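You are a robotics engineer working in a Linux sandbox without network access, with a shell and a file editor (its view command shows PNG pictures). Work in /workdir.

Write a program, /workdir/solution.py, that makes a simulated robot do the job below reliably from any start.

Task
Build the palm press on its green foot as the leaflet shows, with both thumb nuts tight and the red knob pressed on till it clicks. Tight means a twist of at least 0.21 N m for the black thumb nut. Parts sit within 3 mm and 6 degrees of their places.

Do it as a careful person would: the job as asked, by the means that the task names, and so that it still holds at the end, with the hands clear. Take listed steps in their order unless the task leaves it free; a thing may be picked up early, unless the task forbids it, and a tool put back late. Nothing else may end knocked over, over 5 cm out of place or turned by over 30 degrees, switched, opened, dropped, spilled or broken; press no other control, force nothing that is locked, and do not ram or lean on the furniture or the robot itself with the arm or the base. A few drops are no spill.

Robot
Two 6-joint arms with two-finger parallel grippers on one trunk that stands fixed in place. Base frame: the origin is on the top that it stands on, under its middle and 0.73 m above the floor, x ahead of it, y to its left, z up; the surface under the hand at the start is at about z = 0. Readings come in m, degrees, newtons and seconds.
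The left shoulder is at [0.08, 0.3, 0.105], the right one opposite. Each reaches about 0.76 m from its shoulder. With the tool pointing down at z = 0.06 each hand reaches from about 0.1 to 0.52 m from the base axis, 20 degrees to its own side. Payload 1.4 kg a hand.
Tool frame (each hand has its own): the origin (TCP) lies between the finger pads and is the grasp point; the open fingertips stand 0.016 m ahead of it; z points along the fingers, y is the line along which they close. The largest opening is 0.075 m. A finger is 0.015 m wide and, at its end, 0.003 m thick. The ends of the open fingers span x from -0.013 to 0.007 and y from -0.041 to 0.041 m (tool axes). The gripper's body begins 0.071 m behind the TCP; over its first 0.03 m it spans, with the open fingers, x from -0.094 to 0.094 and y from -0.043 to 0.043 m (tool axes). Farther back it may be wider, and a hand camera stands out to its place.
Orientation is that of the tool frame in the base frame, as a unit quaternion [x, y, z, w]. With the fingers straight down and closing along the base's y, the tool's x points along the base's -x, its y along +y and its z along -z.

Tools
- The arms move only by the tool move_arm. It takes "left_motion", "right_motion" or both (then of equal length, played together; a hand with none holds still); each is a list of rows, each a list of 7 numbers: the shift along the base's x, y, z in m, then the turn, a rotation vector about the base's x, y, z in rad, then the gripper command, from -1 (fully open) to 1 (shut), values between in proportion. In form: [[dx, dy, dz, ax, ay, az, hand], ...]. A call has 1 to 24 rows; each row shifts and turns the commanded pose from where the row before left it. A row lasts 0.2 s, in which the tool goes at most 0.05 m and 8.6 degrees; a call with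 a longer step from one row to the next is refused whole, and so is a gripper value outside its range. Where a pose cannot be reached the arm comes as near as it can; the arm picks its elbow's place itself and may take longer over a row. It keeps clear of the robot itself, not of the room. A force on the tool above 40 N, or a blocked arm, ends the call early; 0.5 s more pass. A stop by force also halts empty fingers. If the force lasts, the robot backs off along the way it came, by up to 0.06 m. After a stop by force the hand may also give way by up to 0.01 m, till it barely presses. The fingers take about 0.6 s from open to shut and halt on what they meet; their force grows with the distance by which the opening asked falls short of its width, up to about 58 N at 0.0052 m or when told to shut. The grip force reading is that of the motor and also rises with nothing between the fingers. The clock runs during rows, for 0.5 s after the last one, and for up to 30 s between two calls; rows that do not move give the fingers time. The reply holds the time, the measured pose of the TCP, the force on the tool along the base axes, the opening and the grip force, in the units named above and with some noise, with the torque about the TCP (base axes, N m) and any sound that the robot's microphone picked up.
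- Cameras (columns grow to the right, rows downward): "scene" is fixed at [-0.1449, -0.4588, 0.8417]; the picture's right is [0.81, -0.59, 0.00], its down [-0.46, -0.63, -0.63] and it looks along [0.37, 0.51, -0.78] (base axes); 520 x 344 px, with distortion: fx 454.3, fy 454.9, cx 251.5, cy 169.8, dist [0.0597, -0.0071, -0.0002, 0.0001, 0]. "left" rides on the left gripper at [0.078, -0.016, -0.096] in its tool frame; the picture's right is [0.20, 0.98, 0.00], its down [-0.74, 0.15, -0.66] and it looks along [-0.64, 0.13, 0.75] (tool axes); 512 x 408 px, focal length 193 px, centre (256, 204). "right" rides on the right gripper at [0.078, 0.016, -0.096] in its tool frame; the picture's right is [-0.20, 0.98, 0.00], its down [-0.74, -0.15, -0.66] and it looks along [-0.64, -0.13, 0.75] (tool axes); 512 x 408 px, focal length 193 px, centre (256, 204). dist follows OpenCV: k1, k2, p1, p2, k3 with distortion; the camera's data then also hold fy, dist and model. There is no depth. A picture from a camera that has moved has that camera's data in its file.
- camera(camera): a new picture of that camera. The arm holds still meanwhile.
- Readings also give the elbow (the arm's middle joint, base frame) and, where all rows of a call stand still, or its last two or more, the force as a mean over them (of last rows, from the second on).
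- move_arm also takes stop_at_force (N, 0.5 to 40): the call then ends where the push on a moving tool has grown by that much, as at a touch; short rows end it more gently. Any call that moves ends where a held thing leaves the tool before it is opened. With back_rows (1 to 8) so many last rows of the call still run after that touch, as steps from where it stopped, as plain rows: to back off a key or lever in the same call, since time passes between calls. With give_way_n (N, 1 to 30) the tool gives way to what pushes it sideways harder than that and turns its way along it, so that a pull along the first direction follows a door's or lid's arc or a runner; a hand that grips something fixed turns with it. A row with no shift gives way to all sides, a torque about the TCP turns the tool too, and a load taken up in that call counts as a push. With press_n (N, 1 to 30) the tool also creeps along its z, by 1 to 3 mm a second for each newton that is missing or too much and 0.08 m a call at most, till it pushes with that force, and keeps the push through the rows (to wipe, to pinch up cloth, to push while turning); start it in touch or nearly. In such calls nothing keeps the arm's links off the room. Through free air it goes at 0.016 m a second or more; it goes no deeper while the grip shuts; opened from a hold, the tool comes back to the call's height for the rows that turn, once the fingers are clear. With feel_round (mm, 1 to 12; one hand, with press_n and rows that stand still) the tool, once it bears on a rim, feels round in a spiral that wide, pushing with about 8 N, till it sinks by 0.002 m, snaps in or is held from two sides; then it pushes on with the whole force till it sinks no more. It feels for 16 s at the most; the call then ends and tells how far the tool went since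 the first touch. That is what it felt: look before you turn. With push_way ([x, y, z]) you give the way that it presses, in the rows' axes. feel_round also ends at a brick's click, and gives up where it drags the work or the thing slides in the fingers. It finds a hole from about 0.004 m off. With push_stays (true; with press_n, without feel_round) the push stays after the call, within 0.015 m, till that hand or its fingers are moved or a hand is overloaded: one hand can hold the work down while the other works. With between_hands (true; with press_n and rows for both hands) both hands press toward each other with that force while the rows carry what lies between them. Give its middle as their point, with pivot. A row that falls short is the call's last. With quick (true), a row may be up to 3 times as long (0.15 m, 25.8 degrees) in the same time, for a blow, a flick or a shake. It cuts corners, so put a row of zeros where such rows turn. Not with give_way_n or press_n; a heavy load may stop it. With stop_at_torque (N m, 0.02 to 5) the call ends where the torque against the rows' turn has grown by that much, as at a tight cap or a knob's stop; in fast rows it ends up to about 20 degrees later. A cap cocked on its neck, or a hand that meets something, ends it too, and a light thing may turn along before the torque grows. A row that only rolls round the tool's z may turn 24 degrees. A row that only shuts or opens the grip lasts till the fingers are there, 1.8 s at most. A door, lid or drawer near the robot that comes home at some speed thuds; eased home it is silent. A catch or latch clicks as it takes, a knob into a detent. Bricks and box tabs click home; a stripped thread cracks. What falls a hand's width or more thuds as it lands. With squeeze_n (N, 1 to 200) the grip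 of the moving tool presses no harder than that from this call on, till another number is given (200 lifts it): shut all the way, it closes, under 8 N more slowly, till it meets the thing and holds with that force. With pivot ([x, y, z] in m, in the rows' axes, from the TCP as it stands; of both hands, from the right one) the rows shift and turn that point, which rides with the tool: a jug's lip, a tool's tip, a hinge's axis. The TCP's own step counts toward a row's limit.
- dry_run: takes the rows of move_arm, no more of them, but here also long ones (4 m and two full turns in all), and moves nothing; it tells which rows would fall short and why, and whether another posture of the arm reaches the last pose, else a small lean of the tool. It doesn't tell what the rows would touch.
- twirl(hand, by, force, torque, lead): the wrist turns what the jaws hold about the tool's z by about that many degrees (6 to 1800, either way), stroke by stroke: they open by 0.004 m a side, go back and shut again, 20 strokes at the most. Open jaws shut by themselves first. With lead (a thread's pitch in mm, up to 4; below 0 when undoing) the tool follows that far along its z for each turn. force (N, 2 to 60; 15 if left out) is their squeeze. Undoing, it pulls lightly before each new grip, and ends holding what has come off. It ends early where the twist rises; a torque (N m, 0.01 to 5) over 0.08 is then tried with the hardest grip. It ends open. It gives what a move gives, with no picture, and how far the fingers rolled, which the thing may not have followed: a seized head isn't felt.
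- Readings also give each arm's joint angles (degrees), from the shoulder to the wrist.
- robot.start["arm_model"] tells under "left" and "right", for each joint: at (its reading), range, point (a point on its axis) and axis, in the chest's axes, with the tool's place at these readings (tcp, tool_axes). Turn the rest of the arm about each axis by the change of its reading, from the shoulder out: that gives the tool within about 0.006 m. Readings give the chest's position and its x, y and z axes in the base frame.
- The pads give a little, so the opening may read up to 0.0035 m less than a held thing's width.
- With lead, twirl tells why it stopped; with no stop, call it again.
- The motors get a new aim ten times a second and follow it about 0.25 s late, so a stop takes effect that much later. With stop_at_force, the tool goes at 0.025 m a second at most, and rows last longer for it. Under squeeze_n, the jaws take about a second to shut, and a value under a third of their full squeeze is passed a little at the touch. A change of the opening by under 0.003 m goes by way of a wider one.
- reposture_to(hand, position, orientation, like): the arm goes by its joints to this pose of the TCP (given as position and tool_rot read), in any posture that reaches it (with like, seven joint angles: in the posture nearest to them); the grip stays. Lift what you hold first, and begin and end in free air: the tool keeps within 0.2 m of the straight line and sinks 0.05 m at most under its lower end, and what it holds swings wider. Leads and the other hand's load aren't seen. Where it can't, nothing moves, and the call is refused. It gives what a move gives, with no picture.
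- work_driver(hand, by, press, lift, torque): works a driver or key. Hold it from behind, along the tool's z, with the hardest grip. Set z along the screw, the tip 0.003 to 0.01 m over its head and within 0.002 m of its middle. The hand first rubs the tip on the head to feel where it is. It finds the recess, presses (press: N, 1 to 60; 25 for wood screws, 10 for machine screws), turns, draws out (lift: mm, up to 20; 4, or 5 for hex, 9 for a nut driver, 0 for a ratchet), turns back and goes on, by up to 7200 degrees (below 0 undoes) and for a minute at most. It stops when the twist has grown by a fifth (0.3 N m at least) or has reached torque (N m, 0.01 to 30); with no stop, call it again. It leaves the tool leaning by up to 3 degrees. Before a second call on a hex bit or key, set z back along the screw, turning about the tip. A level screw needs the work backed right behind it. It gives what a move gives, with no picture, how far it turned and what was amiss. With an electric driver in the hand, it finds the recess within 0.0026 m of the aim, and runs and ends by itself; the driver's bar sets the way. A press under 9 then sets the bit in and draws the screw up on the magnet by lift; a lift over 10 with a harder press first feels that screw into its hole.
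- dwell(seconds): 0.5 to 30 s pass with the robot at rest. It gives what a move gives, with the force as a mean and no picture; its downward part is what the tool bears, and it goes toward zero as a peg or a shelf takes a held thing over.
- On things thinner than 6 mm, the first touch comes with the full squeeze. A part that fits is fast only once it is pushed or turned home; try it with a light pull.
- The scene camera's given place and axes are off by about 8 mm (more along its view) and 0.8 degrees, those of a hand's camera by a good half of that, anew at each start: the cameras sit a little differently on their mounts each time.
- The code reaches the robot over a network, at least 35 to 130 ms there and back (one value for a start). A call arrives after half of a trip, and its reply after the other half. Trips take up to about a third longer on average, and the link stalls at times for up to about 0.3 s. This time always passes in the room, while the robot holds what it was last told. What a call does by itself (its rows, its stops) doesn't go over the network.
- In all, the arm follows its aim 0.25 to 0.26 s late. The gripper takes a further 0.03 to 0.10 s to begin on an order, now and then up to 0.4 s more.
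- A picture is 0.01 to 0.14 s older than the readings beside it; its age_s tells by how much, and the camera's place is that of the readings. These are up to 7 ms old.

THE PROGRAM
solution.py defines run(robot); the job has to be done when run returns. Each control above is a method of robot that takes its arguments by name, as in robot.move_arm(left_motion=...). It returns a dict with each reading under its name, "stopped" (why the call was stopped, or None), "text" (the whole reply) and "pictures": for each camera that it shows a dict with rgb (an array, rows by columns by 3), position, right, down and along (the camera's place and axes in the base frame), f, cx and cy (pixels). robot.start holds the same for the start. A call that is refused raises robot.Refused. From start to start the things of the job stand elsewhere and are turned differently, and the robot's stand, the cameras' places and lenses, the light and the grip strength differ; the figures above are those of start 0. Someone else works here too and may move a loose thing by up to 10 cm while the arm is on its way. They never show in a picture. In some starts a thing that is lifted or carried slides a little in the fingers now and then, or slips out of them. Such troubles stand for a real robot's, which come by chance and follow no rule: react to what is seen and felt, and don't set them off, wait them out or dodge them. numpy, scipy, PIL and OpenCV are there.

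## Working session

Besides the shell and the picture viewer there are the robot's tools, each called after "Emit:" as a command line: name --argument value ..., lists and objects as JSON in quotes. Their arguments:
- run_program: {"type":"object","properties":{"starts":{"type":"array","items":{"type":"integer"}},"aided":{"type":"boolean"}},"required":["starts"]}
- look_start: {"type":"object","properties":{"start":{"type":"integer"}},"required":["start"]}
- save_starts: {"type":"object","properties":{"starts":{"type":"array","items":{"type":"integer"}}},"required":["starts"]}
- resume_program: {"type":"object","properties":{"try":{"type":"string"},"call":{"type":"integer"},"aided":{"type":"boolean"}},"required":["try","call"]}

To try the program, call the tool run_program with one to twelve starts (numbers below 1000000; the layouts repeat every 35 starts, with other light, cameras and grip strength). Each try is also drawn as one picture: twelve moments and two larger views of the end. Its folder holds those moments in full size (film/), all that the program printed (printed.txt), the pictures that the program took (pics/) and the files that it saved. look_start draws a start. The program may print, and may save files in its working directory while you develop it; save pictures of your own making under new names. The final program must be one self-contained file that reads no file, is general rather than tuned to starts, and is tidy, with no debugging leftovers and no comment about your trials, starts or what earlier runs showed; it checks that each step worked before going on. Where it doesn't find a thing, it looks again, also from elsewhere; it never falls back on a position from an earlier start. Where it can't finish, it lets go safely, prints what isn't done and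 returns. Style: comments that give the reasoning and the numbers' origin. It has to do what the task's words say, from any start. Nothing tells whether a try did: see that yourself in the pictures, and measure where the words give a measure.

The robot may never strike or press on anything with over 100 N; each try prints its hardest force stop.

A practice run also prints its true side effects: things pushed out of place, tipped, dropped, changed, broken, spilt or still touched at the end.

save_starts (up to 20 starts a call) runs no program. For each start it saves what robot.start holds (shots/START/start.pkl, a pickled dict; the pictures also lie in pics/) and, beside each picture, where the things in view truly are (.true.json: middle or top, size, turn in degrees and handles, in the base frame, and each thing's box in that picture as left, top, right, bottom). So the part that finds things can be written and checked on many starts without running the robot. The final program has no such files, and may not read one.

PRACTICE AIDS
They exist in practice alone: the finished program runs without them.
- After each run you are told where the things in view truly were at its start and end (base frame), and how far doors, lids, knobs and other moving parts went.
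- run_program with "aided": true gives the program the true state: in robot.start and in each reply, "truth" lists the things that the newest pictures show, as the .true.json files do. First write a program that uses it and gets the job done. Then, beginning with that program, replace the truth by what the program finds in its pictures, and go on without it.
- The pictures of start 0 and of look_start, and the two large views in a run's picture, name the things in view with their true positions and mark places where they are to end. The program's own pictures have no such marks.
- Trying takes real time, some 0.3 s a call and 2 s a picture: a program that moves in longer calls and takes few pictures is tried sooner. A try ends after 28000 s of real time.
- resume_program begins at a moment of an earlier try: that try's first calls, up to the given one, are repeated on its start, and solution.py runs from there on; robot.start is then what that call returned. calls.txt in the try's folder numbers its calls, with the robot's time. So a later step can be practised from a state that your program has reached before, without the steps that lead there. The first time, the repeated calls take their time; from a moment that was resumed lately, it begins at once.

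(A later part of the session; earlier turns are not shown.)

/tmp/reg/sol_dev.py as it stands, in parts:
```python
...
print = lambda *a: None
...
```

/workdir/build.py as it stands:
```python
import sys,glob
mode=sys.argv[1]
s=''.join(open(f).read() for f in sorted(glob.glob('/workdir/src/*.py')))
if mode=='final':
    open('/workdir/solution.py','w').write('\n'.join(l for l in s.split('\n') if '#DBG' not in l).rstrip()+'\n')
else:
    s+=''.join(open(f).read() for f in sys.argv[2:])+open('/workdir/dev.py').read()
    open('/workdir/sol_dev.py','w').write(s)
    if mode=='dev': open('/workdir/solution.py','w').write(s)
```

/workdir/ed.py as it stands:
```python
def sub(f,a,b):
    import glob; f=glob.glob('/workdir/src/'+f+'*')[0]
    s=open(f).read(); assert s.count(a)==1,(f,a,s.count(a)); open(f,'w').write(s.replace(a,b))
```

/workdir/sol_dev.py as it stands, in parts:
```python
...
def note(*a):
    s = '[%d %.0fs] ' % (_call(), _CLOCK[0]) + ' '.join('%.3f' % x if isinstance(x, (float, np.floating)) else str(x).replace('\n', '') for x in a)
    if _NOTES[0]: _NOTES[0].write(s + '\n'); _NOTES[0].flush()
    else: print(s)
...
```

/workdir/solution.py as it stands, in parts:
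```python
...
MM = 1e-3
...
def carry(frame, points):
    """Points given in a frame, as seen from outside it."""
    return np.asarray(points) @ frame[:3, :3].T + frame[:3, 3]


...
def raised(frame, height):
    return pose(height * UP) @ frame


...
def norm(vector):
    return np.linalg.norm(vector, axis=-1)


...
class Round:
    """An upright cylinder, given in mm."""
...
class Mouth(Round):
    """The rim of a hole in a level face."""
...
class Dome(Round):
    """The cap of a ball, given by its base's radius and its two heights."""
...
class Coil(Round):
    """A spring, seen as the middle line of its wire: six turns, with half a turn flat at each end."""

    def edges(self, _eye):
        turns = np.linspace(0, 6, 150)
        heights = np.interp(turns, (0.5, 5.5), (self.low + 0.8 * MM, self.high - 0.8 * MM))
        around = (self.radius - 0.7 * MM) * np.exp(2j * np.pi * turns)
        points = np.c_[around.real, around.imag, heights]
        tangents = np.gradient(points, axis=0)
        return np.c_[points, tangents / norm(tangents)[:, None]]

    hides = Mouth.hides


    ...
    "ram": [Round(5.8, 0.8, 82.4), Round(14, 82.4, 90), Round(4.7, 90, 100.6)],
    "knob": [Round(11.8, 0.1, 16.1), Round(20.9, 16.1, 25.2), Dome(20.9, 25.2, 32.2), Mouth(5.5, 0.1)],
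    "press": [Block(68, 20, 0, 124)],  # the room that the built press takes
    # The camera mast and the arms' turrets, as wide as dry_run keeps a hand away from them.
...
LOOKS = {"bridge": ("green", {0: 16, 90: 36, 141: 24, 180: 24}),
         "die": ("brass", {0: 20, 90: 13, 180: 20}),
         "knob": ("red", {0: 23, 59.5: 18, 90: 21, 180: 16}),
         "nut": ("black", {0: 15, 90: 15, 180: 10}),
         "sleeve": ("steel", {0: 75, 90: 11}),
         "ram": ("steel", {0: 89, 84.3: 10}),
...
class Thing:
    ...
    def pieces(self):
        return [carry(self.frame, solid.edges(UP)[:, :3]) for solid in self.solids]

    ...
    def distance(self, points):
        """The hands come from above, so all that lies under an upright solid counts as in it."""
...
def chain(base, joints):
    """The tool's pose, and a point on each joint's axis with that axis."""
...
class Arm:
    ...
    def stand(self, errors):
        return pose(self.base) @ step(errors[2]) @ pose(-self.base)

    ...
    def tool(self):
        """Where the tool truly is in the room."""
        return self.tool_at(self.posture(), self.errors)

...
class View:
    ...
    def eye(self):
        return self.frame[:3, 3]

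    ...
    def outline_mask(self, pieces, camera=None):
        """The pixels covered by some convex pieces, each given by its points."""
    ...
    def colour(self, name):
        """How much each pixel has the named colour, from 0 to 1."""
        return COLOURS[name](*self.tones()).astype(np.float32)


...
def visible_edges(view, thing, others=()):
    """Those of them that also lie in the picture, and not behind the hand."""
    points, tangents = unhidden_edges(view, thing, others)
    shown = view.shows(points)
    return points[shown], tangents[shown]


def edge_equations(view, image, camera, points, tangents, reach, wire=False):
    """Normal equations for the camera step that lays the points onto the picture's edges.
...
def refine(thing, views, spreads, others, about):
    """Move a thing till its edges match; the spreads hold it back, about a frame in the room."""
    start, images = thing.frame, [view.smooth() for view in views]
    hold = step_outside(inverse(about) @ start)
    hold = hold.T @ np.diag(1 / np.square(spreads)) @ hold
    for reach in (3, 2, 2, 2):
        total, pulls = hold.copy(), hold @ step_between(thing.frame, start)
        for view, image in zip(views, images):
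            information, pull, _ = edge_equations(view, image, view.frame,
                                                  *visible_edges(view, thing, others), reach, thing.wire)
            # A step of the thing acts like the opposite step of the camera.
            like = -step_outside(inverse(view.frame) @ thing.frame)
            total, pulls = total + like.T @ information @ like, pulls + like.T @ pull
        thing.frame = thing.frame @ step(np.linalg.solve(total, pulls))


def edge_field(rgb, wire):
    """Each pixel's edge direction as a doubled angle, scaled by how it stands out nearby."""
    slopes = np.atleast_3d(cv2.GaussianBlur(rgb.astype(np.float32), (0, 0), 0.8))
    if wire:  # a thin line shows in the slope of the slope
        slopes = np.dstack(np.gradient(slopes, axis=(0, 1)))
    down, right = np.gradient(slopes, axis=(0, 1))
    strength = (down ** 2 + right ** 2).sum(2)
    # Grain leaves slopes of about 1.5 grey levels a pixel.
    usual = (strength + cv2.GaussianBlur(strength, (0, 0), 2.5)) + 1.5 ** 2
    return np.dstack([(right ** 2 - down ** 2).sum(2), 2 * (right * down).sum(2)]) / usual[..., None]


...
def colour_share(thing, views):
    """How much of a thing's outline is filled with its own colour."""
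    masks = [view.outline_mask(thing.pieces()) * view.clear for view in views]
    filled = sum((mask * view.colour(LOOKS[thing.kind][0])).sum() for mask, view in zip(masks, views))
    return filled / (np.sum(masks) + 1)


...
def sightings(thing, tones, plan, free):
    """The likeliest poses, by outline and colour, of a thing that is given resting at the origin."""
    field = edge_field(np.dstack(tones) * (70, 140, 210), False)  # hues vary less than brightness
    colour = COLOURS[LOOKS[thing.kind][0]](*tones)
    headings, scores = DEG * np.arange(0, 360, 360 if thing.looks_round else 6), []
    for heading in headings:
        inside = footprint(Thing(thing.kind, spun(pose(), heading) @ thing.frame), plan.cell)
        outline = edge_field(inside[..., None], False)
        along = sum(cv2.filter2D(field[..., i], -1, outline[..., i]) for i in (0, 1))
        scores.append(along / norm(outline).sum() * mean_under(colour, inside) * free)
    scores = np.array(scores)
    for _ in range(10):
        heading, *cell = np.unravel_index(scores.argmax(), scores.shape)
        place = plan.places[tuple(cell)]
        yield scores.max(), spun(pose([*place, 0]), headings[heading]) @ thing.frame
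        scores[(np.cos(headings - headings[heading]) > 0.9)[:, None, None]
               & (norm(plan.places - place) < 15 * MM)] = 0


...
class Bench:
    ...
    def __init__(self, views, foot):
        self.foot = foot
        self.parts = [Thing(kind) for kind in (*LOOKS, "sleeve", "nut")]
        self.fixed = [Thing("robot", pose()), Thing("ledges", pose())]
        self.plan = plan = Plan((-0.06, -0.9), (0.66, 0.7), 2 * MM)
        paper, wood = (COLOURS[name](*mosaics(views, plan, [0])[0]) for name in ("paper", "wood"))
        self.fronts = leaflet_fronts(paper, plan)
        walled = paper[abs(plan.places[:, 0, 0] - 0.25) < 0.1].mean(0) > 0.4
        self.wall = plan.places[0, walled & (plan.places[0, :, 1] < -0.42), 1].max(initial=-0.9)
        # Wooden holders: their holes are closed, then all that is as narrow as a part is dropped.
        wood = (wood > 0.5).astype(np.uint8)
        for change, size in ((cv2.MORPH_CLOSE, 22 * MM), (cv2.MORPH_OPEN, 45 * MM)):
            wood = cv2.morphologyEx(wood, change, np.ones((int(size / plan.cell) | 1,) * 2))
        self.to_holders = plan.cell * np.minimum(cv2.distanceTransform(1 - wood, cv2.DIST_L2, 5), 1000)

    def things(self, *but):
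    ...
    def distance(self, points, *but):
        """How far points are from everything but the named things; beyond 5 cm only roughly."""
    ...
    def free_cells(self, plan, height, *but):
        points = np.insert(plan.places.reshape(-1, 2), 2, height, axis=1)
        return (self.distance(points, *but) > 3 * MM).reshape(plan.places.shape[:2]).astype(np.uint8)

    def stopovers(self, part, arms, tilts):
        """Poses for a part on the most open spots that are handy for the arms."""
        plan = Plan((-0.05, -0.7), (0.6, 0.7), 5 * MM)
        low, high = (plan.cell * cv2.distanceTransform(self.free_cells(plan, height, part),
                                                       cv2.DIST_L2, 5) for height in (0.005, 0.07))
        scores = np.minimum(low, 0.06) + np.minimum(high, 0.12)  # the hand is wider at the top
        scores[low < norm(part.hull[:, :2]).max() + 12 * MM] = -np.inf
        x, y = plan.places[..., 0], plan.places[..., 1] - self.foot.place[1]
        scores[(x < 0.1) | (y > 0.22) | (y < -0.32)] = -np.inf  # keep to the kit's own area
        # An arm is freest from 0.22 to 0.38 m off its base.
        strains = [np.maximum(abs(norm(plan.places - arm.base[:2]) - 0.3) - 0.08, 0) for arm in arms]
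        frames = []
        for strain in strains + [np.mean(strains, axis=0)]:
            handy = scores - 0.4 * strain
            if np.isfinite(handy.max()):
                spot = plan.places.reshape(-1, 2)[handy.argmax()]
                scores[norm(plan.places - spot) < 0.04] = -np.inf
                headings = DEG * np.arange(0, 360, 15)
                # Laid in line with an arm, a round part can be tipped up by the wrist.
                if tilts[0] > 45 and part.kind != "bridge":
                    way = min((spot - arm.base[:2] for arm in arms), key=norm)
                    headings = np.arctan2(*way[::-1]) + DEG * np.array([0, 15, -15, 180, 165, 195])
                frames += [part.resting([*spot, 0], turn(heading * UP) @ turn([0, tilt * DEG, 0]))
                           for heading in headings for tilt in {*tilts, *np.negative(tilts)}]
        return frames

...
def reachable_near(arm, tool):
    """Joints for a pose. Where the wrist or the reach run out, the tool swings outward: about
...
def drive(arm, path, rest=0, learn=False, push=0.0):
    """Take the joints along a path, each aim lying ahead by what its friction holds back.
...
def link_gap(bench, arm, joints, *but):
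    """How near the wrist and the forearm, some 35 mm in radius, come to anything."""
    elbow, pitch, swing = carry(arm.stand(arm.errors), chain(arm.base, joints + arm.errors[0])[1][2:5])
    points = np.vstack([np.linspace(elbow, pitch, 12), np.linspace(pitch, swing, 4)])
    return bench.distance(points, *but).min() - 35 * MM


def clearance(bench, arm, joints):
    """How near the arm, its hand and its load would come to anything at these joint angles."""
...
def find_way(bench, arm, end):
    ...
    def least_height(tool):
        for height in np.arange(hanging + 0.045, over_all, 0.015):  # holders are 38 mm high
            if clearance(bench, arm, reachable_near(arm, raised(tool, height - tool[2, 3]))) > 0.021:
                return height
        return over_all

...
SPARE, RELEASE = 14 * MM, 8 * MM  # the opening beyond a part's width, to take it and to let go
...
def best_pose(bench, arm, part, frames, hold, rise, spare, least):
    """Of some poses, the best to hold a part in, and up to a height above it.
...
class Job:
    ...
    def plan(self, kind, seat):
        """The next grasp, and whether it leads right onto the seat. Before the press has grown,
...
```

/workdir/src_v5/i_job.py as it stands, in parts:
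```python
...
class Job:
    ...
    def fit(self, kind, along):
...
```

```bash
cd /workdir && cat src/i_job.py; cat dev.py
```

```text
# ---------------------------------------------------------------- the job

# Joint angles of the left arm; the right one mirrors them. The lookouts together show the
# whole bench from above, with the arm high up and well inside the bench's edges.
RAISED = DEG * np.array([0, -15, 97, 80, 0, 0])
PARKED = DEG * np.array([3, -38, 100, 45, 0, 0])
LOOKOUTS = DEG * np.array([
    (-15, -15, 97, 80, 0, 0), (-40, -15, 97, 84, 0, -60), (3, 0, 82, 84, 0, -40),
    (-10, -15, 97, 84, 20, -75), (-10, -25, 105, 84, 20, -110), (-38, -22, 103, 84, -20, 40),
    (-30, 0, 82, 84, 0, 75), (-15, -25, 105, 84, -20, 110), (10, -15, 97, 84, -20, 110),
    (10, -15, 97, 84, -20, 40)])
# How freely a fit may move a part whose place is known but for the calibration's last errors.
KNOWN = [0.8 * MM, 0.8 * MM, 0.5 * MM, 0.1 * DEG, 0.1 * DEG, 0.2 * DEG]

# The leaflet's steps: the part, and how far along the foot its seat lies.
STEPS = [("die", 0), ("sleeve", -0.05), ("sleeve", 0.05), ("bridge", 0), ("nut", -0.05),
         ("nut", 0.05), ("spring", 0), ("ram", 0), ("knob", 0)]
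RECEIVERS = {"nut": "bridge", "spring": "bridge", "ram": "bridge", "knob": "ram"}  # else the foot
THREAD_PITCH, NUT_DOWN = 1.25 * MM, 109 * MM  # M8; the height of the bridge's top
# Joint friction alone reads as a twist of up to 0.12 N m. A squeeze of 15 N slips at about
# 0.23 N m, so it runs a nut down without harm. Tight is the task's 0.21, that friction and a margin.
SEATED_TWIST, TIGHT_TWIST, RUNNING_SQUEEZE, FULL_SQUEEZE = 0.17, 0.4, 15, 200


def above(part, tool, gap):
    """The tool's pose, raised till the fingertips are by a gap higher than the part."""
    return raised(tool, part.top + gap + 16 * MM - tool[2, 3])


def settled(part, frame):
    """The pose that a part tips into when it is let go on the bench."""
    tilt = np.arccos(np.clip(frame[2, 2], -1, 1))
    change = min((DEG * rest - tilt for rest in LOOKS[part.kind][1]), key=abs)
    axis = np.cross(UP, frame[:3, 2])
    return part.resting(carry(frame, part.height / 2 * UP) * (1, 1, 0),
                        turn(change * axis / (norm(axis) + 1e-9)) @ frame[:3, :3])


class Job:
    """The two arms at work on the bench, one at a time while the other is parked."""

    def __init__(self, robot):
        self.arms = [Arm(robot, name) for name in ("left", "right")]
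        self.bench = None
        self.searched = {}  # the views of each spot, as long as nothing has been touched since

    def park(self):
        parked = self.arm.mirrored(PARKED)
        if abs(self.arm.aim - parked).max() > 5 * DEG:
            travel(self.bench, self.arm, self.arm.tool_for(parked))

    def use(self, arm):
        if arm is not self.arm:
            self.park()
            self.arm = arm

    # ------------------------------------------------------------ looking

    def look_out(self, lookouts):
        views = []
        for arm in self.arms:
            for joints in arm.mirrored(lookouts):
                drive(arm, [joints], rest=2)
                views.append(arm.look())
            drive(arm, [arm.mirrored(PARKED)])
            measure_bench_colour(arm, views[-len(lookouts):])
        return views

    def look_at_foot(self, foot, earlier):
        """Views of the foot in new postures, high up and short of the leaflet behind it."""
        def surely_clear(arm, joints):
            tool = arm.tool_for(joints)
            front = carry(tool, hand_surface(WIDEST))[:, 0].max()
            return (front < max(foot.place[0] + 0.06, 0.44) and tool[0, 3] > 0.14
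                    and arm.side * tool[1, 3] > -0.14)

        views = []
        for arm in self.arms:
            used = [view.posture[0] for view in earlier if view.arm is arm]
            for joints in viewpoints(arm, foot.place + 0.03 * UP, 7, surely_clear, used):
                path = route(arm, [arm.goal, arm.tool_for(joints)], 0.17)
                if arm.can_follow(path):
                    drive(arm, path, rest=2, learn=True)
                    views.append(arm.look())
            drive(arm, route(arm, [arm.goal, arm.tool_for(arm.mirrored(PARKED))], 0.17))
        return views

    def survey(self):
        """Look over the bench, calibrate the arms on the foot, and find the parts."""
        for arm in self.arms:
            arm.send(arm.rows_through([arm.joints + DEG * np.array([0, -10, 0, 3, 0, 0]), RAISED]))
            arm.restate_aim(arm.mirrored(LOOKOUTS[0]))
        views = self.look_out(LOOKOUTS)
        foot = spot_foot(views)
        if foot is None:
            views += self.look_out(LOOKOUTS * (1, 1, 1, 0.9, 0, -1))
            foot = spot_foot(views)
        if foot is None:
            raise Hopeless("the green foot is nowhere in sight")
        close = []
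        for _ in range(3):
            close += self.look_at_foot(foot, close)
            agreeing = calibrate(self.arms, views + close, foot)
            note('calibrated', agreeing, foot.frame[:2])  #DBG
            if min(agreeing) >= 7:  # six numbers from each view, for 30 unknowns
                break
        else:
            raise Hopeless("the views of the foot do not agree with one another")
        self.bench = Bench(views + close, foot)
        self.bench.find_missing(views + close, False, CLEAR_SCORE)

    def search(self):
        """Look for the missing parts from nearby: first where they may be, then all over."""
        bench = self.bench
        all_over = [(x, bench.foot.place[1] + y, 0) for x in (0, 0.14, 0.29, 0.44)
                    for y in (-0.45, -0.26, -0.07, 0.12, 0.3)]
        while bench.missing():
            part = bench.missing()[0]
            hints = [frame[:3, 3] for frame in part.hints or [bench.foot.frame]]
            spots = [spot for spot in [*map(tuple, hints), *all_over] if spot not in self.searched]
            if not spots:
                raise Hopeless(f"the {part.kind} is nowhere to be seen within reach")
            spot = spots[norm(spots - hints[0]).argmin()]
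            self.searched[spot] = []  # a mishap on the way there is not to be repeated
            self.searched[spot] = self.look_at(spot + 0.02 * UP)
            nearest = sorted(self.searched, key=functools.partial(math.dist, spot))[:4]
            views = [view for each in nearest for view in self.searched[each]]
            # When nothing clear has turned up, a fainter likeness is worth a close look.
            bench.find_missing(views, True, CLEAR_SCORE if len(nearest) < 3 else FAINT_SCORE)

    def look_at(self, spot):
        """Some views of a spot, by the handier arm if that has a safe way to them."""
        def allowed(arm, joints):
            tool = arm.tool_for(joints)
            eye = (tool @ arm.given_mount)[:3, 3]
            past = spot + 0.03 * (eye - spot) / norm(eye - spot)
            return (tool[0, 3] > 0.08  # farther back, mast and turret would shut the hand in
                    and not any(thing.hides(past[None], eye)[0] for thing in self.bench.things())
                    and clearance(self.bench, arm, joints) > 0.025)

        views = []
        for arm in sorted(self.arms, key=lambda arm: abs(norm(spot - arm.base) - 0.33)):
            for joints in viewpoints(arm, spot, 3, allowed, lowest=max(0.14, spot[2] + 0.07)):
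                self.use(arm)
                set_opening(arm, WIDEST, 1)
                way = find_way(self.bench, arm, arm.tool_for(joints))
                if way:
                    drive(arm, way, rest=2)
                    views.append(arm.look())
            if len(views) > 1:
                break
        return views

    def check_resting(self, part):
        """Measure a part that should be resting before the hand; returns how far off it is."""
        view = self.arm.look()
        find = locate_tumbled if part.tumbled else locate_resting
        frame, met = find(part, [view], 10 * MM, self.bench.things(part))
        note('measure', part.kind, ((frame - part.frame)[:3, 3] / MM).round(1), met, debug_view(view, Thing(part.kind, frame)))  #DBG
        if met < part.least_met:
            raise lose(part, "is not where it was expected")
        expected, part.frame = Thing(part.kind, part.frame), frame
        if expected.frame[:3, 2] @ frame[:3, 2] < 0:
            raise Failed(f"the {part.kind} lies the other way up")
        return norm(part.middle - expected.middle)

    def check_held(self):
        """Measure the part in the fingers; returns the view."""
        arm, part = self.arm, self.arm.held
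        part.frame, view = arm.tool @ arm.in_hand, arm.look()
        frame, met = locate_held(part, view, arm.tool, self.bench.things(part))
        note('held', part.kind, (step_between(part.frame, frame) / ([MM] * 3 + [DEG] * 3)).round(1), met, debug_view(view, Thing(part.kind, frame)))  #DBG
        # The fingers' width vouches for the part, so fewer of its edges need to be met.
        if not arm.grips(arm.grasp.hold.width) or met < 0.7 * part.least_met:
            raise Failed(f"the {part.kind} is not seen in the fingers")
        part.frame, arm.in_hand = frame, inverse(arm.tool) @ frame
        if norm(turn_of(arm.in_hand @ inverse(arm.grasp.hold.in_hand))) > 9 * DEG:
            raise Failed(f"the {part.kind} has swung in the fingers")
        return view

    # ------------------------------------------------------------ handling

    def pick(self, grasp):
        arm, part, (planned, width) = self.arm, grasp.part, grasp.hold
        part.frame, self.searched = grasp.lift, {}
        tool = part.frame @ inverse(planned)
        arm.barred.append(arm.joints_for(tool))
        set_opening(arm, width + SPARE, 1, squeeze_n=FULL_SQUEEZE)
        travel(self.bench, arm, above(part, tool, 0.02), rest=2, learn=True)
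        if self.check_resting(part) > 6 * MM:
            raise Failed(f"the {part.kind} has moved")
        tool = part.frame @ inverse(planned)
        glide(arm, above(part, tool, 6 * MM), 0.04, rest=2, learn=True)
        glide(arm, tool, rest=2, learn=True)
        home_in(arm, PAD, carry(tool, PAD), 0.7 * MM)
        # The fingers will centre and square the part along their y; the other errors stay.
        off = step_between(pose(PAD), inverse(arm.tool) @ tool @ pose(PAD)) * (1, 0, 1, 0, 1, 0)
        arm.in_hand = pose(PAD) @ step(off) @ pose(-PAD) @ planned
        set_opening(arm, 0, 4)
        note('gripped', part.kind, arm.opening / MM, arm.reply[arm.name + '_finger_force'])  #DBG
        if not arm.grips(width):
            raise lose(part, "was missed by the fingers")
        arm.grasp, part.sighted_at = grasp._replace(lift=part.frame), []
        aside = way_out(self.bench, arm)
        if aside.any():
            note('way out', aside / MM)  #DBG
            glide(arm, raised(arm.goal, 7 * MM), 0.02, rest=1)
            glide(arm, pose(aside) @ arm.goal, rest=1)
            arm.grasp = grasp._replace(lift=pose(aside) @ part.frame)
        glide(arm, raised(arm.goal, 0.03), 0.06, rest=1)
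        self.check_held()
        if norm(carry(arm.in_hand @ inverse(planned), PAD) - PAD) > 8 * MM:
            raise Failed(f"the {part.kind} has slid in the fingers")
        arm.barred.pop()

    def carry_to(self, frame):
        travel(self.bench, self.arm, frame @ inverse(self.arm.in_hand), rest=1)

    def let_go(self, frame):
        """Open and draw back; returns how far the part is then seen from this pose."""
        arm, part = self.arm, self.arm.held
        opening, arm.grasp, part.frame = arm.grasp.hold.width + RELEASE, None, frame
        drive(arm, [arm.joints])  # a strained arm would jump as the fingers open
        set_opening(arm, opening)
        glide(arm, above(part, arm.goal, 0.02), rest=1)
        return self.check_resting(part)

    def set_down(self, frame):
        arm = self.arm
        if arm.held.tumbled:  # should this pose not help, another one is chosen next
            arm.barred.append(arm.joints_for(frame @ inverse(arm.in_hand)))
        self.carry_to(raised(frame, 15 * MM))
        with contextlib.suppress(Failed):  # however it lies in the fingers, it has to go down
            self.check_held()
        glide(arm, raised(frame, 4 * MM) @ inverse(arm.in_hand), 0.02, rest=2, learn=True)
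        glide(arm, raised(frame, -MM) @ inverse(arm.in_hand), 0.01, rest=1)
        self.let_go(settled(arm.held, frame))

    def short_of(self, seat):
        """How far the held part is still above its seat."""
        return (self.arm.tool @ self.arm.in_hand - seat)[2, 3]

    def start_in(self, seat):
        """Bring the held part to its seat and start it there; returns the seat as it is seen.

        The part is dipped 6 mm by the shoulder alone. If it stays up on the rim, which the soft
        arm feels as a few newtons, it is lifted and dipped again a little to the side.
        """
        arm, part, bench = self.arm, self.arm.held, self.bench
        sizes = HANDLING[part.kind]
        depth, rise = sizes.entry - sizes.home, sizes.approach - sizes.home
        started = (5 if part.kind == "knob" else 3) * MM  # under the knob the spring gives too
        receiver = next(thing for thing in bench.things()
                        if thing.kind == RECEIVERS.get(part.kind, "foot"))
        self.carry_to(raised(seat, rise + 10 * MM))
        self.check_held()
        for attempt in range(9):
            if attempt % 3 == 0:
                glide(arm, raised(seat, rise) @ inverse(arm.in_hand), 0.02, rest=2,
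                      learn=attempt == 0)
                if attempt == 0: checkpoint(self, 'hover', part.kind, seat)  #DBG
                sighted = Thing(receiver.kind, receiver.frame)
                refine(sighted, [self.check_held()], KNOWN, bench.things(receiver),
                       pose(sighted.middle))
                note('receiver', (sighted.frame - receiver.frame)[:3, 3] / MM)  #DBG
                seen = sighted.frame @ inverse(receiver.frame) @ seat
            tip = arm.in_hand[:3, 3]
            if attempt % 3 == 0 and part.kind == "ram":  # it has to pass through the spring first
                home_in(arm, tip, seen[:3, 3] + rise * UP, MM)
            sink = point_slopes(arm, arm.joints, tip)[:, 1]
            aside = turn(2.4 * attempt * UP)[0] * 0.5 * MM * np.sqrt(attempt)  # a sunflower spiral
            if part.kind in ("die", "knob"):  # the camera puts their rounded rims a little too far
                aside -= 0.6 * MM * arm.tool[:3, 0]
            hover = pose(depth * UP + aside + 4 * MM * sink / sink[2]) @ seen
            glide(arm, hover @ inverse(arm.in_hand), 0.03, rest=2, learn=attempt == 0)
            home_in(arm, tip, hover[:3, 3], 0.4 * MM)
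            note('hover', (arm.tool @ arm.in_hand - seen)[:3, 3] / MM, turn_of(arm.tool @ arm.in_hand @ inverse(seen)) / DEG)  #DBG
            drive(arm, [arm.joints - np.eye(6)[1] * down * MM / sink[2] for down in range(2, 11, 2)],
                  rest=1)
            note('tap', part.kind, attempt, (depth - self.short_of(seen)) / MM, arm.reply[arm.name + '_wrist_force'])  #DBG
            if self.short_of(seen) < depth - started:
                return seen
        raise Failed(f"the {part.kind} does not go in")

    def press_on(self, seat):
        """Press the knob ever harder till it clicks, which takes about 5 N."""
        arm = self.arm
        for force in range(3, 19, 3):
            below = raised(seat, self.short_of(seat) - 2 * MM)
            drive(arm, [arm.joints_for(below @ inverse(arm.in_hand))], rest=1, push=force)
            note('press', force, self.short_of(seat) / MM, arm.reply[arm.name + '_wrist_force'], arm.heard)  #DBG
            if "snap" in arm.heard or "click" in arm.heard:
                glide(arm, raised(seat, -MM) @ inverse(arm.in_hand), 0.04, rest=1)
                return
        raise Failed("the knob has not clicked")

    def slide_home(self, seat):
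        """Lower a started part; if it binds, push a little. A spring would then leap off."""
        arm, part = self.arm, self.arm.held
        for push in [0] if part.wire else [0, 4, 8]:
            glide(arm, raised(seat, -MM) @ inverse(arm.in_hand), 0.04, rest=1, push=push)
            note('home', part.kind, push, self.short_of(seat) / MM, arm.reply[arm.name + '_wrist_force'])  #DBG
            if self.short_of(seat) < 2.5 * MM:
                return
        self.check_held()
        if self.short_of(seat) > 4 * MM:
            raise Failed(f"the {part.kind} sticks above its seat")

    def put_in(self, seat):
        arm, part = self.arm, self.arm.held
        arm.barred.append(arm.joints_for(seat @ inverse(arm.in_hand)))
        arm.heard = ""
        finish = self.press_on if part.kind == "knob" else self.slide_home
        finish(self.start_in(seat))
        if self.let_go(seat) > 4.5 * MM:
            part.frame = seat
            raise lose(part, "does not seem to sit right")

    def screw(self, nut):
        """Run a nut down in long strokes with a light grip. Before it can seat, which would
        twist it out of that grip, go on with the hardest one in small steps till it is tight.
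        """
        width, begun_at = HANDLING["nut"].width, nut.place[2]
        arm, stroke = choose_stroke(self.bench, self.arms, nut, begun_at - NUT_DOWN)
        if len(stroke) < 5:
            raise Hopeless("there is no room to turn the nut")
        note('stroke', arm.name, len(stroke), np.arccos(-stroke[0][2, 2]) / DEG)  #DBG

        def path(tools, lower=0.0):
            return [arm.joints_for(raised(tool, nut.place[2] - begun_at - lower)) for tool in tools]

        self.use(arm)
        set_opening(arm, width + SPARE, 1)
        travel(self.bench, arm, above(nut, stroke[0], 0.01))
        glide(arm, stroke[0], 0.04, rest=2, learn=True)
        turns, twist, per_row = 0, 0, STROKE_STEP / (2 * np.pi)
        while twist < TIGHT_TWIST and turns < 9:
            turns_left = (nut.place[2] - NUT_DOWN) / THREAD_PITCH
            running = twist < SEATED_TWIST and turns_left > 0.25 + len(stroke) * per_row
            set_opening(arm, 0, 1 if running else 4,
                        squeeze_n=RUNNING_SQUEEZE if running else FULL_SQUEEZE)
            if not arm.grips(width):
                raise lose(nut, "was missed by the fingers")
            twists = []  #DBG
            done = 1
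            while done < len(stroke) and twist < (SEATED_TWIST if running else TIGHT_TWIST):
                rows = len(stroke) // 2 if running else 2 if twist < SEATED_TWIST else 1
                tools, done = stroke[done:done + rows], done + rows
                # For its first turn the nut is pressed down a little, so that the thread takes.
                drive(arm, path(tools, 1.5 * MM * (turns < 1)), rest=int(not running))
                turns += len(tools) * per_row
                nut.frame[2, 3] = max(begun_at - turns * THREAD_PITCH, NUT_DOWN)
                twist = arm.reply[arm.name + "_torque"][2]
                twists.append(twist)  #DBG
            note('turned', turns, twists, arm.opening / MM, arm.reply[arm.name + '_finger_force'], (arm.tool - arm.goal)[:3, 3] / MM)  #DBG
            drive(arm, [arm.joints])
            set_opening(arm, width + SPARE, 1 if running else 2)
            if twist < TIGHT_TWIST:
                drive(arm, path(stroke[:done][::-1]))
        glide(arm, above(nut, arm.goal, 0.02))
        arm.restate_aim(arm.target)  # so many rows add up to an error of about half a degree
        if twist < TIGHT_TWIST or nut.place[2] > NUT_DOWN + THREAD_PITCH:
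            raise Failed("the nut has not come down tight on the bridge")

    # ------------------------------------------------------------ the steps

    def plan(self, kind, seat):
        """The next grasp, and whether it leads right onto the seat. Before the press has grown,
        parts that it would shut in are moved away.
        """
        bench = self.bench
        for part in bench.loose():
            if (part.kind in RECEIVERS and kind not in RECEIVERS
                    and norm(part.place - bench.foot.place) < 0.15
                    and press_would_hide(bench, self.arms, part)):
                grasp = grasp_for_stopover(bench, self.arms, part)
                if grasp.merit:
                    return grasp, False
        parts = [part for part in bench.loose() if part.kind == kind]
        return next_grasp(bench, self.arms, parts, seat)

    def bring(self, kind, seat):
        """Make one move toward getting a part of this kind onto its seat."""
        while True:
            grasp, direct = self.plan(kind, seat)
            note('grasp', grasp.part.kind, grasp.merit, grasp.arm.name, carry(inverse(grasp.hold.in_hand), PAD) / MM, np.arctan2(grasp.hold.in_hand[0, 2], -grasp.hold.in_hand[2, 2]) / DEG, direct or grasp.put[:3, 3])  #DBG
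            self.use(grasp.arm)
            if all(guard_allows(grasp.arm, frame @ inverse(grasp.hold.in_hand))
                   for frame in (grasp.lift, grasp.put)):
                break
        self.pick(grasp)
        (self.put_in if direct else self.set_down)(grasp.put)

    def advance(self, kind, along):
        """Take one of the leaflet's steps a move further, or finish it."""
        seat = self.bench.foot.frame @ pose([along, 0, HANDLING[kind].home])
        for part in self.bench.parts:
            off = part.place - seat[:3, 3]  # a nut may be partly run down already
            if part.kind == kind and part.upright and norm(off[:2]) < 5 * MM and (
                    -9 * MM < off[2] < 3.5 * MM):
                part.frame, part.fitted = raised(seat, off[2] * (off[2] < -MM)), True
                part.sighted_at, self.searched = [], {}
                if kind == "nut":
                    checkpoint(self, 'screw', along)  #DBG
                    self.screw(part)
                part.step_done = kind, along
                for arm in self.arms:
                    arm.barred.clear()
                checkpoint(self, 'done', kind, along)  #DBG
                return
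        self.bring(kind, seat)

    def recover(self):
        """After a mishap: free the hand, and put what it still holds back on the bench."""
        arm, grasp = self.arm, self.arm.grasp
        arm.trims *= 0  # they may have been learnt against an obstacle
        if grasp:
            set_opening(arm, 0)  # gives empty fingers the time to shut
            if not arm.grips(grasp.hold.width):
                grasp.part.frame, arm.grasp = settled(grasp.part, arm.tool @ arm.in_hand), None
                print(lose(grasp.part, "has slipped out of the fingers", grasp.put))
        spring = next(part for part in self.bench.parts if part.kind == "spring")
        if (grasp and spring.fitted and ("ram", 0) in self.steps_left()
                and norm(arm.tool[:2, 3] - spring.place[:2]) < 0.1):
            print(lose(spring, "stands loose and may have been knocked"))
        if not arm.held and arm.grip == 1:
            set_opening(arm, arm.opening + RELEASE)
        if arm.tool[2, 3] < 0.25:
            glide(arm, raised(arm.tool, 0.02 if arm.held else 0.04))
        arm.restate_aim(arm.target)
        checkpoint(self, 'trouble')  #DBG
        if arm.held:  # a part that had fallen may have leant on something, so it goes elsewhere
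            spots = self.bench.stopovers(arm.held, [arm], [0]) if arm.held.tumbled else []
            merit, spot = best_pose(self.bench, arm, arm.held, spots, grasp.hold, 0.03, RELEASE, 0.1)
            self.set_down(spot if merit else grasp.lift)

    def steps_left(self):
        done = [part.step_done for part in self.bench.parts] if self.bench else []
        return [each for each in STEPS if each not in done]

    def build(self):
        """Always work on the first step that is not done, recovering from each mishap."""
        troubled, tries = False, collections.Counter()
        checkpoint(self, 'surveyed')  #DBG
        while self.steps_left():
            first = self.steps_left()[0]
            tries[first] += 1
            if tries[first] > 20:
                raise Hopeless("too many tries have failed")
            try:
                if troubled:
                    self.recover()
                    troubled = False
                self.search()
                self.advance(*self.steps_left()[0])
            except (Failed, self.arm.robot.Refused) as mishap:
                troubled = True
                print(mishap)
                note('TROUBLE', mishap)  #DBG

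    def leave(self):
        """End with the hands empty and clear of the work."""
        for attempt in range(3):
            with contextlib.suppress(Failed, self.arm.robot.Refused):
                if attempt or self.arm.grip == 1:
                    self.recover()
                self.park()
                return
        print(f"The {self.arm.name} arm could not be parked.")


def run(robot):
    job = Job(robot)
    try:
        job.survey()
        job.build()
        print("The press is built, both nuts are tight and the knob has clicked.")
    except (Hopeless, Failed, robot.Refused) as why:
        print(f"Stopped, as {why}. Not fitted: {', '.join(kind for kind, _ in job.steps_left())}.")
    if job.bench:
        job.leave()
    if not job.steps_left():
        for _ in range(3):  # the spring may go on quivering for a minute after it is let go
            robot.dwell(seconds=30)



# ======== development wrapper
import pickle as _pk, time as _time, os as _os, traceback as _tb
np.set_printoptions(precision=3, suppress=True, linewidth=200)
_LOG = []; _T0 = _time.time(); _NOTES = [None]; _TRUTH = {}; _CLOCK = [0]
def note(*a):
    s = '[%d %.0fs] ' % (_call(), _CLOCK[0]) + ' '.join('%.3f' % x if isinstance(x, (float, np.floating)) else str(x).replace('\n', '') for x in a)
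    if _NOTES[0]: _NOTES[0].write(s + '\n'); _NOTES[0].flush()
    else: print(s)
_KIND = {'brass nest die':'die','spacer sleeve':'sleeve','green press bridge':'bridge','return spring':'spring','steel ram':'ram','black thumb nut':'nut','red palm knob':'knob'}
_BASE = [0]
def _call(): return _BASE[0] + len(_LOG) - 1
def _named():
    import sys, types
    if 'sol_dev' not in sys.modules:
        m = sys.modules['sol_dev'] = types.ModuleType('sol_dev')
        for k, v in list(globals().items()):
            if isinstance(v, type) and v.__module__ == Job.__module__ or k in ('Handling', 'Grasp'): setattr(m, k, v)
        for v in list(vars(m).values()):
            if isinstance(v, type): v.__module__ = 'sol_dev'
def checkpoint(job, *what):
    if _NOTES[0]:
        _named(); _pk.dump((job, what), open('ck%03d.pkl' % _call(), 'wb')); note('CK', *what[:2])
def restore(robot, path):
    _named(); job, what = _pk.load(open('/workdir/' + path, 'rb')); _BASE[0] = int(path[-7:-4])
    for arm in job.arms: arm.robot = robot
    return job, what
def debug_view(view, thing):
    """save a zoomed overlay; return the truth of that kind"""
    if not _NOTES[0]: return ''
    p = unhidden_edges(view, thing)[0]
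    if len(p):
        u = view.project(p); c = (u.min(0) + u.max(0)) / 2; S = 300 / (np.ptp(u, axis=0).max() + 30)
        im = cv2.warpAffine(view.rgb[..., ::-1], np.array([[S, 0, 150 - S * c[0]], [0, S, 150 - S * c[1]]]), (300, 300), flags=cv2.INTER_CUBIC)
        for x, y in np.rint((u - c) * S + 150).astype(int): im[y - 1:y + 1, x - 1:x + 1] = (0, 255, 255)
        _os.makedirs('dbg', exist_ok=True); cv2.imwrite('dbg/%03d_%s.png' % (_call(), thing.kind), im)
    return [(t['centre'], t.get('tilt')) for t in _LOG[-1][2].get('truth') or [] if _KIND.get(t['name']) == thing.kind and norm(t['centre'][:2] - thing.place[:2]) < 0.04]
class _Rec:
    def __init__(s, r): s._r = r; s.start = r.start; s.Refused = r.Refused; _LOG.append(('start', {}, r.start)); s.truth = r.start.get('truth')
    def __reduce__(s): return (str, ('robot',))
    def __getattr__(s, n):
        def f(**k):
            try: r = getattr(s._r, n)(**k)
            except s.Refused as e:
                _LOG.append((n, k, str(e))); note('REFUSED', n, e); raise
            _LOG.append((n, k, r)); _CLOCK[0] = r.get('clock', _CLOCK[0]); s.truth = r.get('truth')
            extra = {a: b for a, b in r.items() if b and not a.startswith(('left', 'right', 'chest')) and a not in ('text', 'clock', 'pictures', 'truth', 'taken') and not a.startswith(('stopped in', 'stops so', 'dry'))}
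            if extra: note('REPLY', n, extra)
            return r
        return f
_run = run
def run(robot):
    _NOTES[0] = open('notes.txt', 'w')
    try: _run(_Rec(robot))
    except BaseException:
        note(_tb.format_exc().replace('\n', ' | ')); print(_tb.format_exc()[-500:])
    finally:
        note('END real', _time.time() - _T0, 'cpu', _time.process_time()); _pk.dump(_LOG, open('log.pkl', 'wb'))
```

```bash
cd /workdir; cat ed.py; cp -r src src_v8; python3 - <<'E'
from ed import sub
sub('b','''"""A spring, seen as the middle line of its wire: six turns, with half a turn flat at each end."""''','''"""A spring, seen as the middle line of its wire: six turns, half a turn flat at each end."""''')
sub('b','''    "knob": [Round(11.8, 0.1, 16.1), Round(20.9, 16.1, 25.2), Dome(20.9, 25.2, 32.2), Mouth(5.5, 0.1)],''','''    "knob": [Round(11.8, 0.1, 16.1), Round(20.9, 16.1, 25.2), Dome(20.9, 25.2, 32.2),
             Mouth(5.5, 0.1)],''')
sub('d','''            information, pull, _ = edge_equations(view, image, view.frame,
                                                  *visible_edges(view, thing, others), reach, thing.wire)
''','''            information, pull, _ = edge_equations(
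                view, image, view.frame, *visible_edges(view, thing, others), reach, thing.wire)
''')
sub('d','''    return np.dstack([(right ** 2 - down ** 2).sum(2), 2 * (right * down).sum(2)]) / usual[..., None]
''','''    doubled = np.dstack([(right ** 2 - down ** 2).sum(2), 2 * (right * down).sum(2)])
    return doubled / usual[..., None]
''')
sub('d','''    masks = [view.outline_mask(thing.pieces()) * view.clear for view in views]
    filled = sum((mask * view.colour(LOOKS[thing.kind][0])).sum() for mask, view in zip(masks, views))
''','''    colour = LOOKS[thing.kind][0]
    masks = [view.outline_mask(thing.pieces()) * view.clear for view in views]
    filled = sum((mask * view.colour(colour)).sum() for mask, view in zip(masks, views))
''')
sub('f','''"""The likeliest poses, by outline and colour, of a thing that is given resting at the origin."""''','''"""The likeliest poses, by outline and colour, of a thing given as resting at the origin."""''')
sub('f','''        self.to_holders = plan.cell * np.minimum(cv2.distanceTransform(1 - wood, cv2.DIST_L2, 5), 1000)
''','''        cells_away = cv2.distanceTransform(1 - wood, cv2.DIST_L2, 5)
        self.to_holders = plan.cell * np.minimum(cells_away, 1000)
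''')
sub('f','''        return (self.distance(points, *but) > 3 * MM).reshape(plan.places.shape[:2]).astype(np.uint8)
''','''        free = self.distance(points, *but) > 3 * MM
        return free.reshape(plan.places.shape[:2]).astype(np.uint8)
''')
sub('f','''        strains = [np.maximum(abs(norm(plan.places - arm.base[:2]) - 0.3) - 0.08, 0) for arm in arms]
''','''        strains = [np.maximum(abs(norm(plan.places - arm.base[:2]) - 0.3) - 0.08, 0)
                   for arm in arms]
''')
sub('g','''    elbow, pitch, swing = carry(arm.stand(arm.errors), chain(arm.base, joints + arm.errors[0])[1][2:5])
''','''    joint_places = chain(arm.base, joints + arm.errors[0])[1]
    elbow, pitch, swing = carry(arm.stand(arm.errors), joint_places[2:5])
''')
sub('g','''            if clearance(bench, arm, reachable_near(arm, raised(tool, height - tool[2, 3]))) > 0.021:
''','''            joints = reachable_near(arm, raised(tool, height - tool[2, 3]))
            if clearance(bench, arm, joints) > 0.021:
''')
sub('i','''# 0.23 N m, so it runs a nut down without harm. Tight is the task's 0.21, that friction and a margin.
''','''# 0.23 N m, so it runs a nut down without harm. Tight is the task's 0.21 N m plus that friction
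# and a margin.
''')
sub('i','''            drive(arm, [arm.joints - np.eye(6)[1] * down * MM / sink[2] for down in range(2, 11, 2)],
                  rest=1)
''','''            dip = [arm.joints - np.eye(6)[1] * down * MM / sink[2] for down in range(2, 11, 2)]
            drive(arm, dip, rest=1)
''')
E
python3 build.py final; awk 'length>100{print NR": "length}' solution.py; grep -n -E "note\(|checkpoint|debug|DBG|truth|pickle|open\(" solution.py; grep -n -i -E "\b(trial|run [0-9]|start [0-9]|earlier run|practice)" solution.py
```

```text
def sub(f,a,b):
    import glob; f=glob.glob('/workdir/src/'+f+'*')[0]
    s=open(f).read(); assert s.count(a)==1,(f,a,s.count(a)); open(f,'w').write(s.replace(a,b))
2254: 101
411:# What lies between the readings and the truth, as 5 rows of 6: joint zero errors, the
```

```bash
cd /workdir && cat > unused.py <<'E'
import ast,collections,builtins,sys
s=open('solution.py').read(); t=ast.parse(s)
loads=collections.Counter(); attrs=collections.Counter()
for n in ast.walk(t):
    if isinstance(n,ast.Name) and isinstance(n.ctx,ast.Load): loads[n.id]+=1
    if isinstance(n,ast.Attribute) and isinstance(n.ctx,ast.Load): attrs[n.attr]+=1
top=set()
for n in t.body:
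    if isinstance(n,(ast.FunctionDef,ast.ClassDef)): top.add(n.name)
    elif isinstance(n,ast.Assign):
        for x in n.targets:
            for y in ast.walk(x):
                if isinstance(y,ast.Name): top.add(y.id)
    elif isinstance(n,(ast.Import,ast.ImportFrom)):
        for a in n.names: top.add(a.asname or a.name)
print('unused top',[x for x in top if not loads[x]])
for c in t.body:
    if isinstance(c,ast.ClassDef):
        for f in c.body:
            if isinstance(f,ast.FunctionDef) and not attrs[f.name] and not f.name.startswith('__'): print('unused method',c.name,f.name)
st={n.attr for n in ast.walk(t) if isinstance(n,ast.Attribute) and isinstance(n.ctx,ast.Store)}
print('attrs never read',[a for a in st if not attrs[a]])
for f in ast.walk(t):
    if isinstance(f,ast.FunctionDef):
        L={n.id for n in ast.walk(f) if isinstance(n,ast.Name) and isinstance(n.ctx,ast.Load)}
        S={n.id for n in ast.walk(f) if isinstance(n,ast.Name) and isinstance(n.ctx,ast.Store)}|{a.arg for a in f.args.args}
        u=[x for x in S-L if not x.startswith('_') and x!='self']
        if u: print('unused local',f.name,u)
import symtable
def walk(tb):
    for sy in tb.get_symbols():
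        if sy.is_global() and sy.is_referenced() and sy.get_name() not in top and not hasattr(builtins,sy.get_name()): print('undefined',tb.get_name(),sy.get_name())
    for c in tb.get_children(): walk(c)
walk(symtable.symtable(s,'s','exec'))
E
python3 unused.py; wc -l solution.py
```

```text
unused top ['run']
attrs never read []
unused local fit_fingers ['support']
undefined top x
undefined top y
undefined top z
undefined top radius
undefined top high
undefined top kind
undefined top sizes
undefined top self
2302 solution.py
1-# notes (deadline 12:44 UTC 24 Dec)
2:Leaflet: 1 foot, 2 die in pocket, 3 two sleeves, 4 bridge, 5 two nuts, 6 spring, 7 ram, 8 knob
3-- Arm = 6 joints: base (0.06,+-0.3), shoulder +0.02,z .105; upper .264; fore (.245,.06); J4->J5 .074; J5->TCP .1661 along z and .044 along tool x. Straight down only up to z~0.16 (J4<=88).
4-- a row that falls short resets the commanded pose (keep to own IK). camera() reply has only pictures/truth. move_arm gives no pictures.
5-- run dir = cwd of program (runs/NNN_startS). foot is NOT in truth. foot x~.23-.31,y -.35...2, long axis along y. parts upright within ~.3 m of it. distractors: cord lock kit on the left, ram holder (empty wood block), leaflets at x>~.43
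--
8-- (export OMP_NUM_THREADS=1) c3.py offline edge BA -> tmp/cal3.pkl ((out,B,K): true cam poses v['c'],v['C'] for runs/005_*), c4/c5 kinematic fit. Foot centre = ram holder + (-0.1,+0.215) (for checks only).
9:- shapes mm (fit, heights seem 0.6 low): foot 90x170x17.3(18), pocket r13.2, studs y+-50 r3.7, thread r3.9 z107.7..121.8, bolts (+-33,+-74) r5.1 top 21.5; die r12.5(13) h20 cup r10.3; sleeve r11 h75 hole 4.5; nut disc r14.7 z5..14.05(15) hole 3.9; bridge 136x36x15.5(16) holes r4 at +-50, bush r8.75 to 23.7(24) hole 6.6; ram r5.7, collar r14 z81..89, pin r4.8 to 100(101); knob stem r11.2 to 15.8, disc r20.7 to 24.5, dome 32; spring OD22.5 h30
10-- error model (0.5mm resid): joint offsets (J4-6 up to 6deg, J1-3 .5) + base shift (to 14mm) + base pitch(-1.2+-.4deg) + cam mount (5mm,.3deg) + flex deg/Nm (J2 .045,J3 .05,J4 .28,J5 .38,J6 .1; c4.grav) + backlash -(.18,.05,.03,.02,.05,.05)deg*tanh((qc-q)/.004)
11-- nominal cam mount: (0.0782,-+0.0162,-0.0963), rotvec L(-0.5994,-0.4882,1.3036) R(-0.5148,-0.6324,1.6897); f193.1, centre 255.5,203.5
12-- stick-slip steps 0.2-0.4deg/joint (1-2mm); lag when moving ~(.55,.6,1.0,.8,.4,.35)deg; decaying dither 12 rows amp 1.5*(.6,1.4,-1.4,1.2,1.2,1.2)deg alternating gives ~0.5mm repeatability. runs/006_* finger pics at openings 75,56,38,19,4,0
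--
--
46-- (21:45) finger fit fixed (unhidden_edges/visible_edges); 021 ran with it broken
47:- flag 'does not stay' (021_6) = spring chatters 0.8..1.5mm at end (sim contact limit cycle; static = 1.2). first resume of a late call costs ~35 min
48:- spring chatter dies out by itself in ~35 s -> final dwell 90 s
49-- real slides: down 3-30mm, no tilt (bridge <=5deg). false tilt scan of nut/ram caused mishaps in 021 -> scan swing only for bridge. empty pocket passes as die by edges -> colour check
50-- (00:20) low carry routes, colour check, planner for fallen (t33.py Monte Carlo ~88%), final dwell done. scripts in tmp need PYTHONPATH=.:$PYTHONPATH
51-- (23:55) . ./env.sh sets env + n(). 030: KeyError fixed; 030_56 fingertip touched foot plate (3mm descent error), benign
52:- runs/031 (36,37,38,40,43,44,55,56,57,58,60,66): failed 38 (ram), 40 (bridge upside down after drop), 56 (spring), 60 (out of reach)
```

```bash
cd /workdir && python3 - <<'E'
from ed import sub
sub('e','''    mount, information, support = max(fits, key=lambda fit: fit[2].mean())
    note('fingers', arm.name, support.mean(), step''','''    mount, information, _ = max(fits, key=lambda fit: fit[2].mean())
    note('fingers', arm.name, _.mean(), step''')
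sub('i','''            merit, spot = best_pose(self.bench, arm, arm.held, spots, grasp.hold, 0.03, RELEASE, 0.1)
''','''            merit, spot = best_pose(self.bench, arm, arm.held, spots, grasp.hold,
                                    rise=0.03, spare=RELEASE, least=0.1)
''')
E
python3 build.py final; awk 'length>100{print NR": "length}' solution.py; python3 -c "import solution"; md5sum solution.py; cp solution.py final_a.py
```

```text
258f3f615bd3c82ac2f479178544f110  solution.py
```

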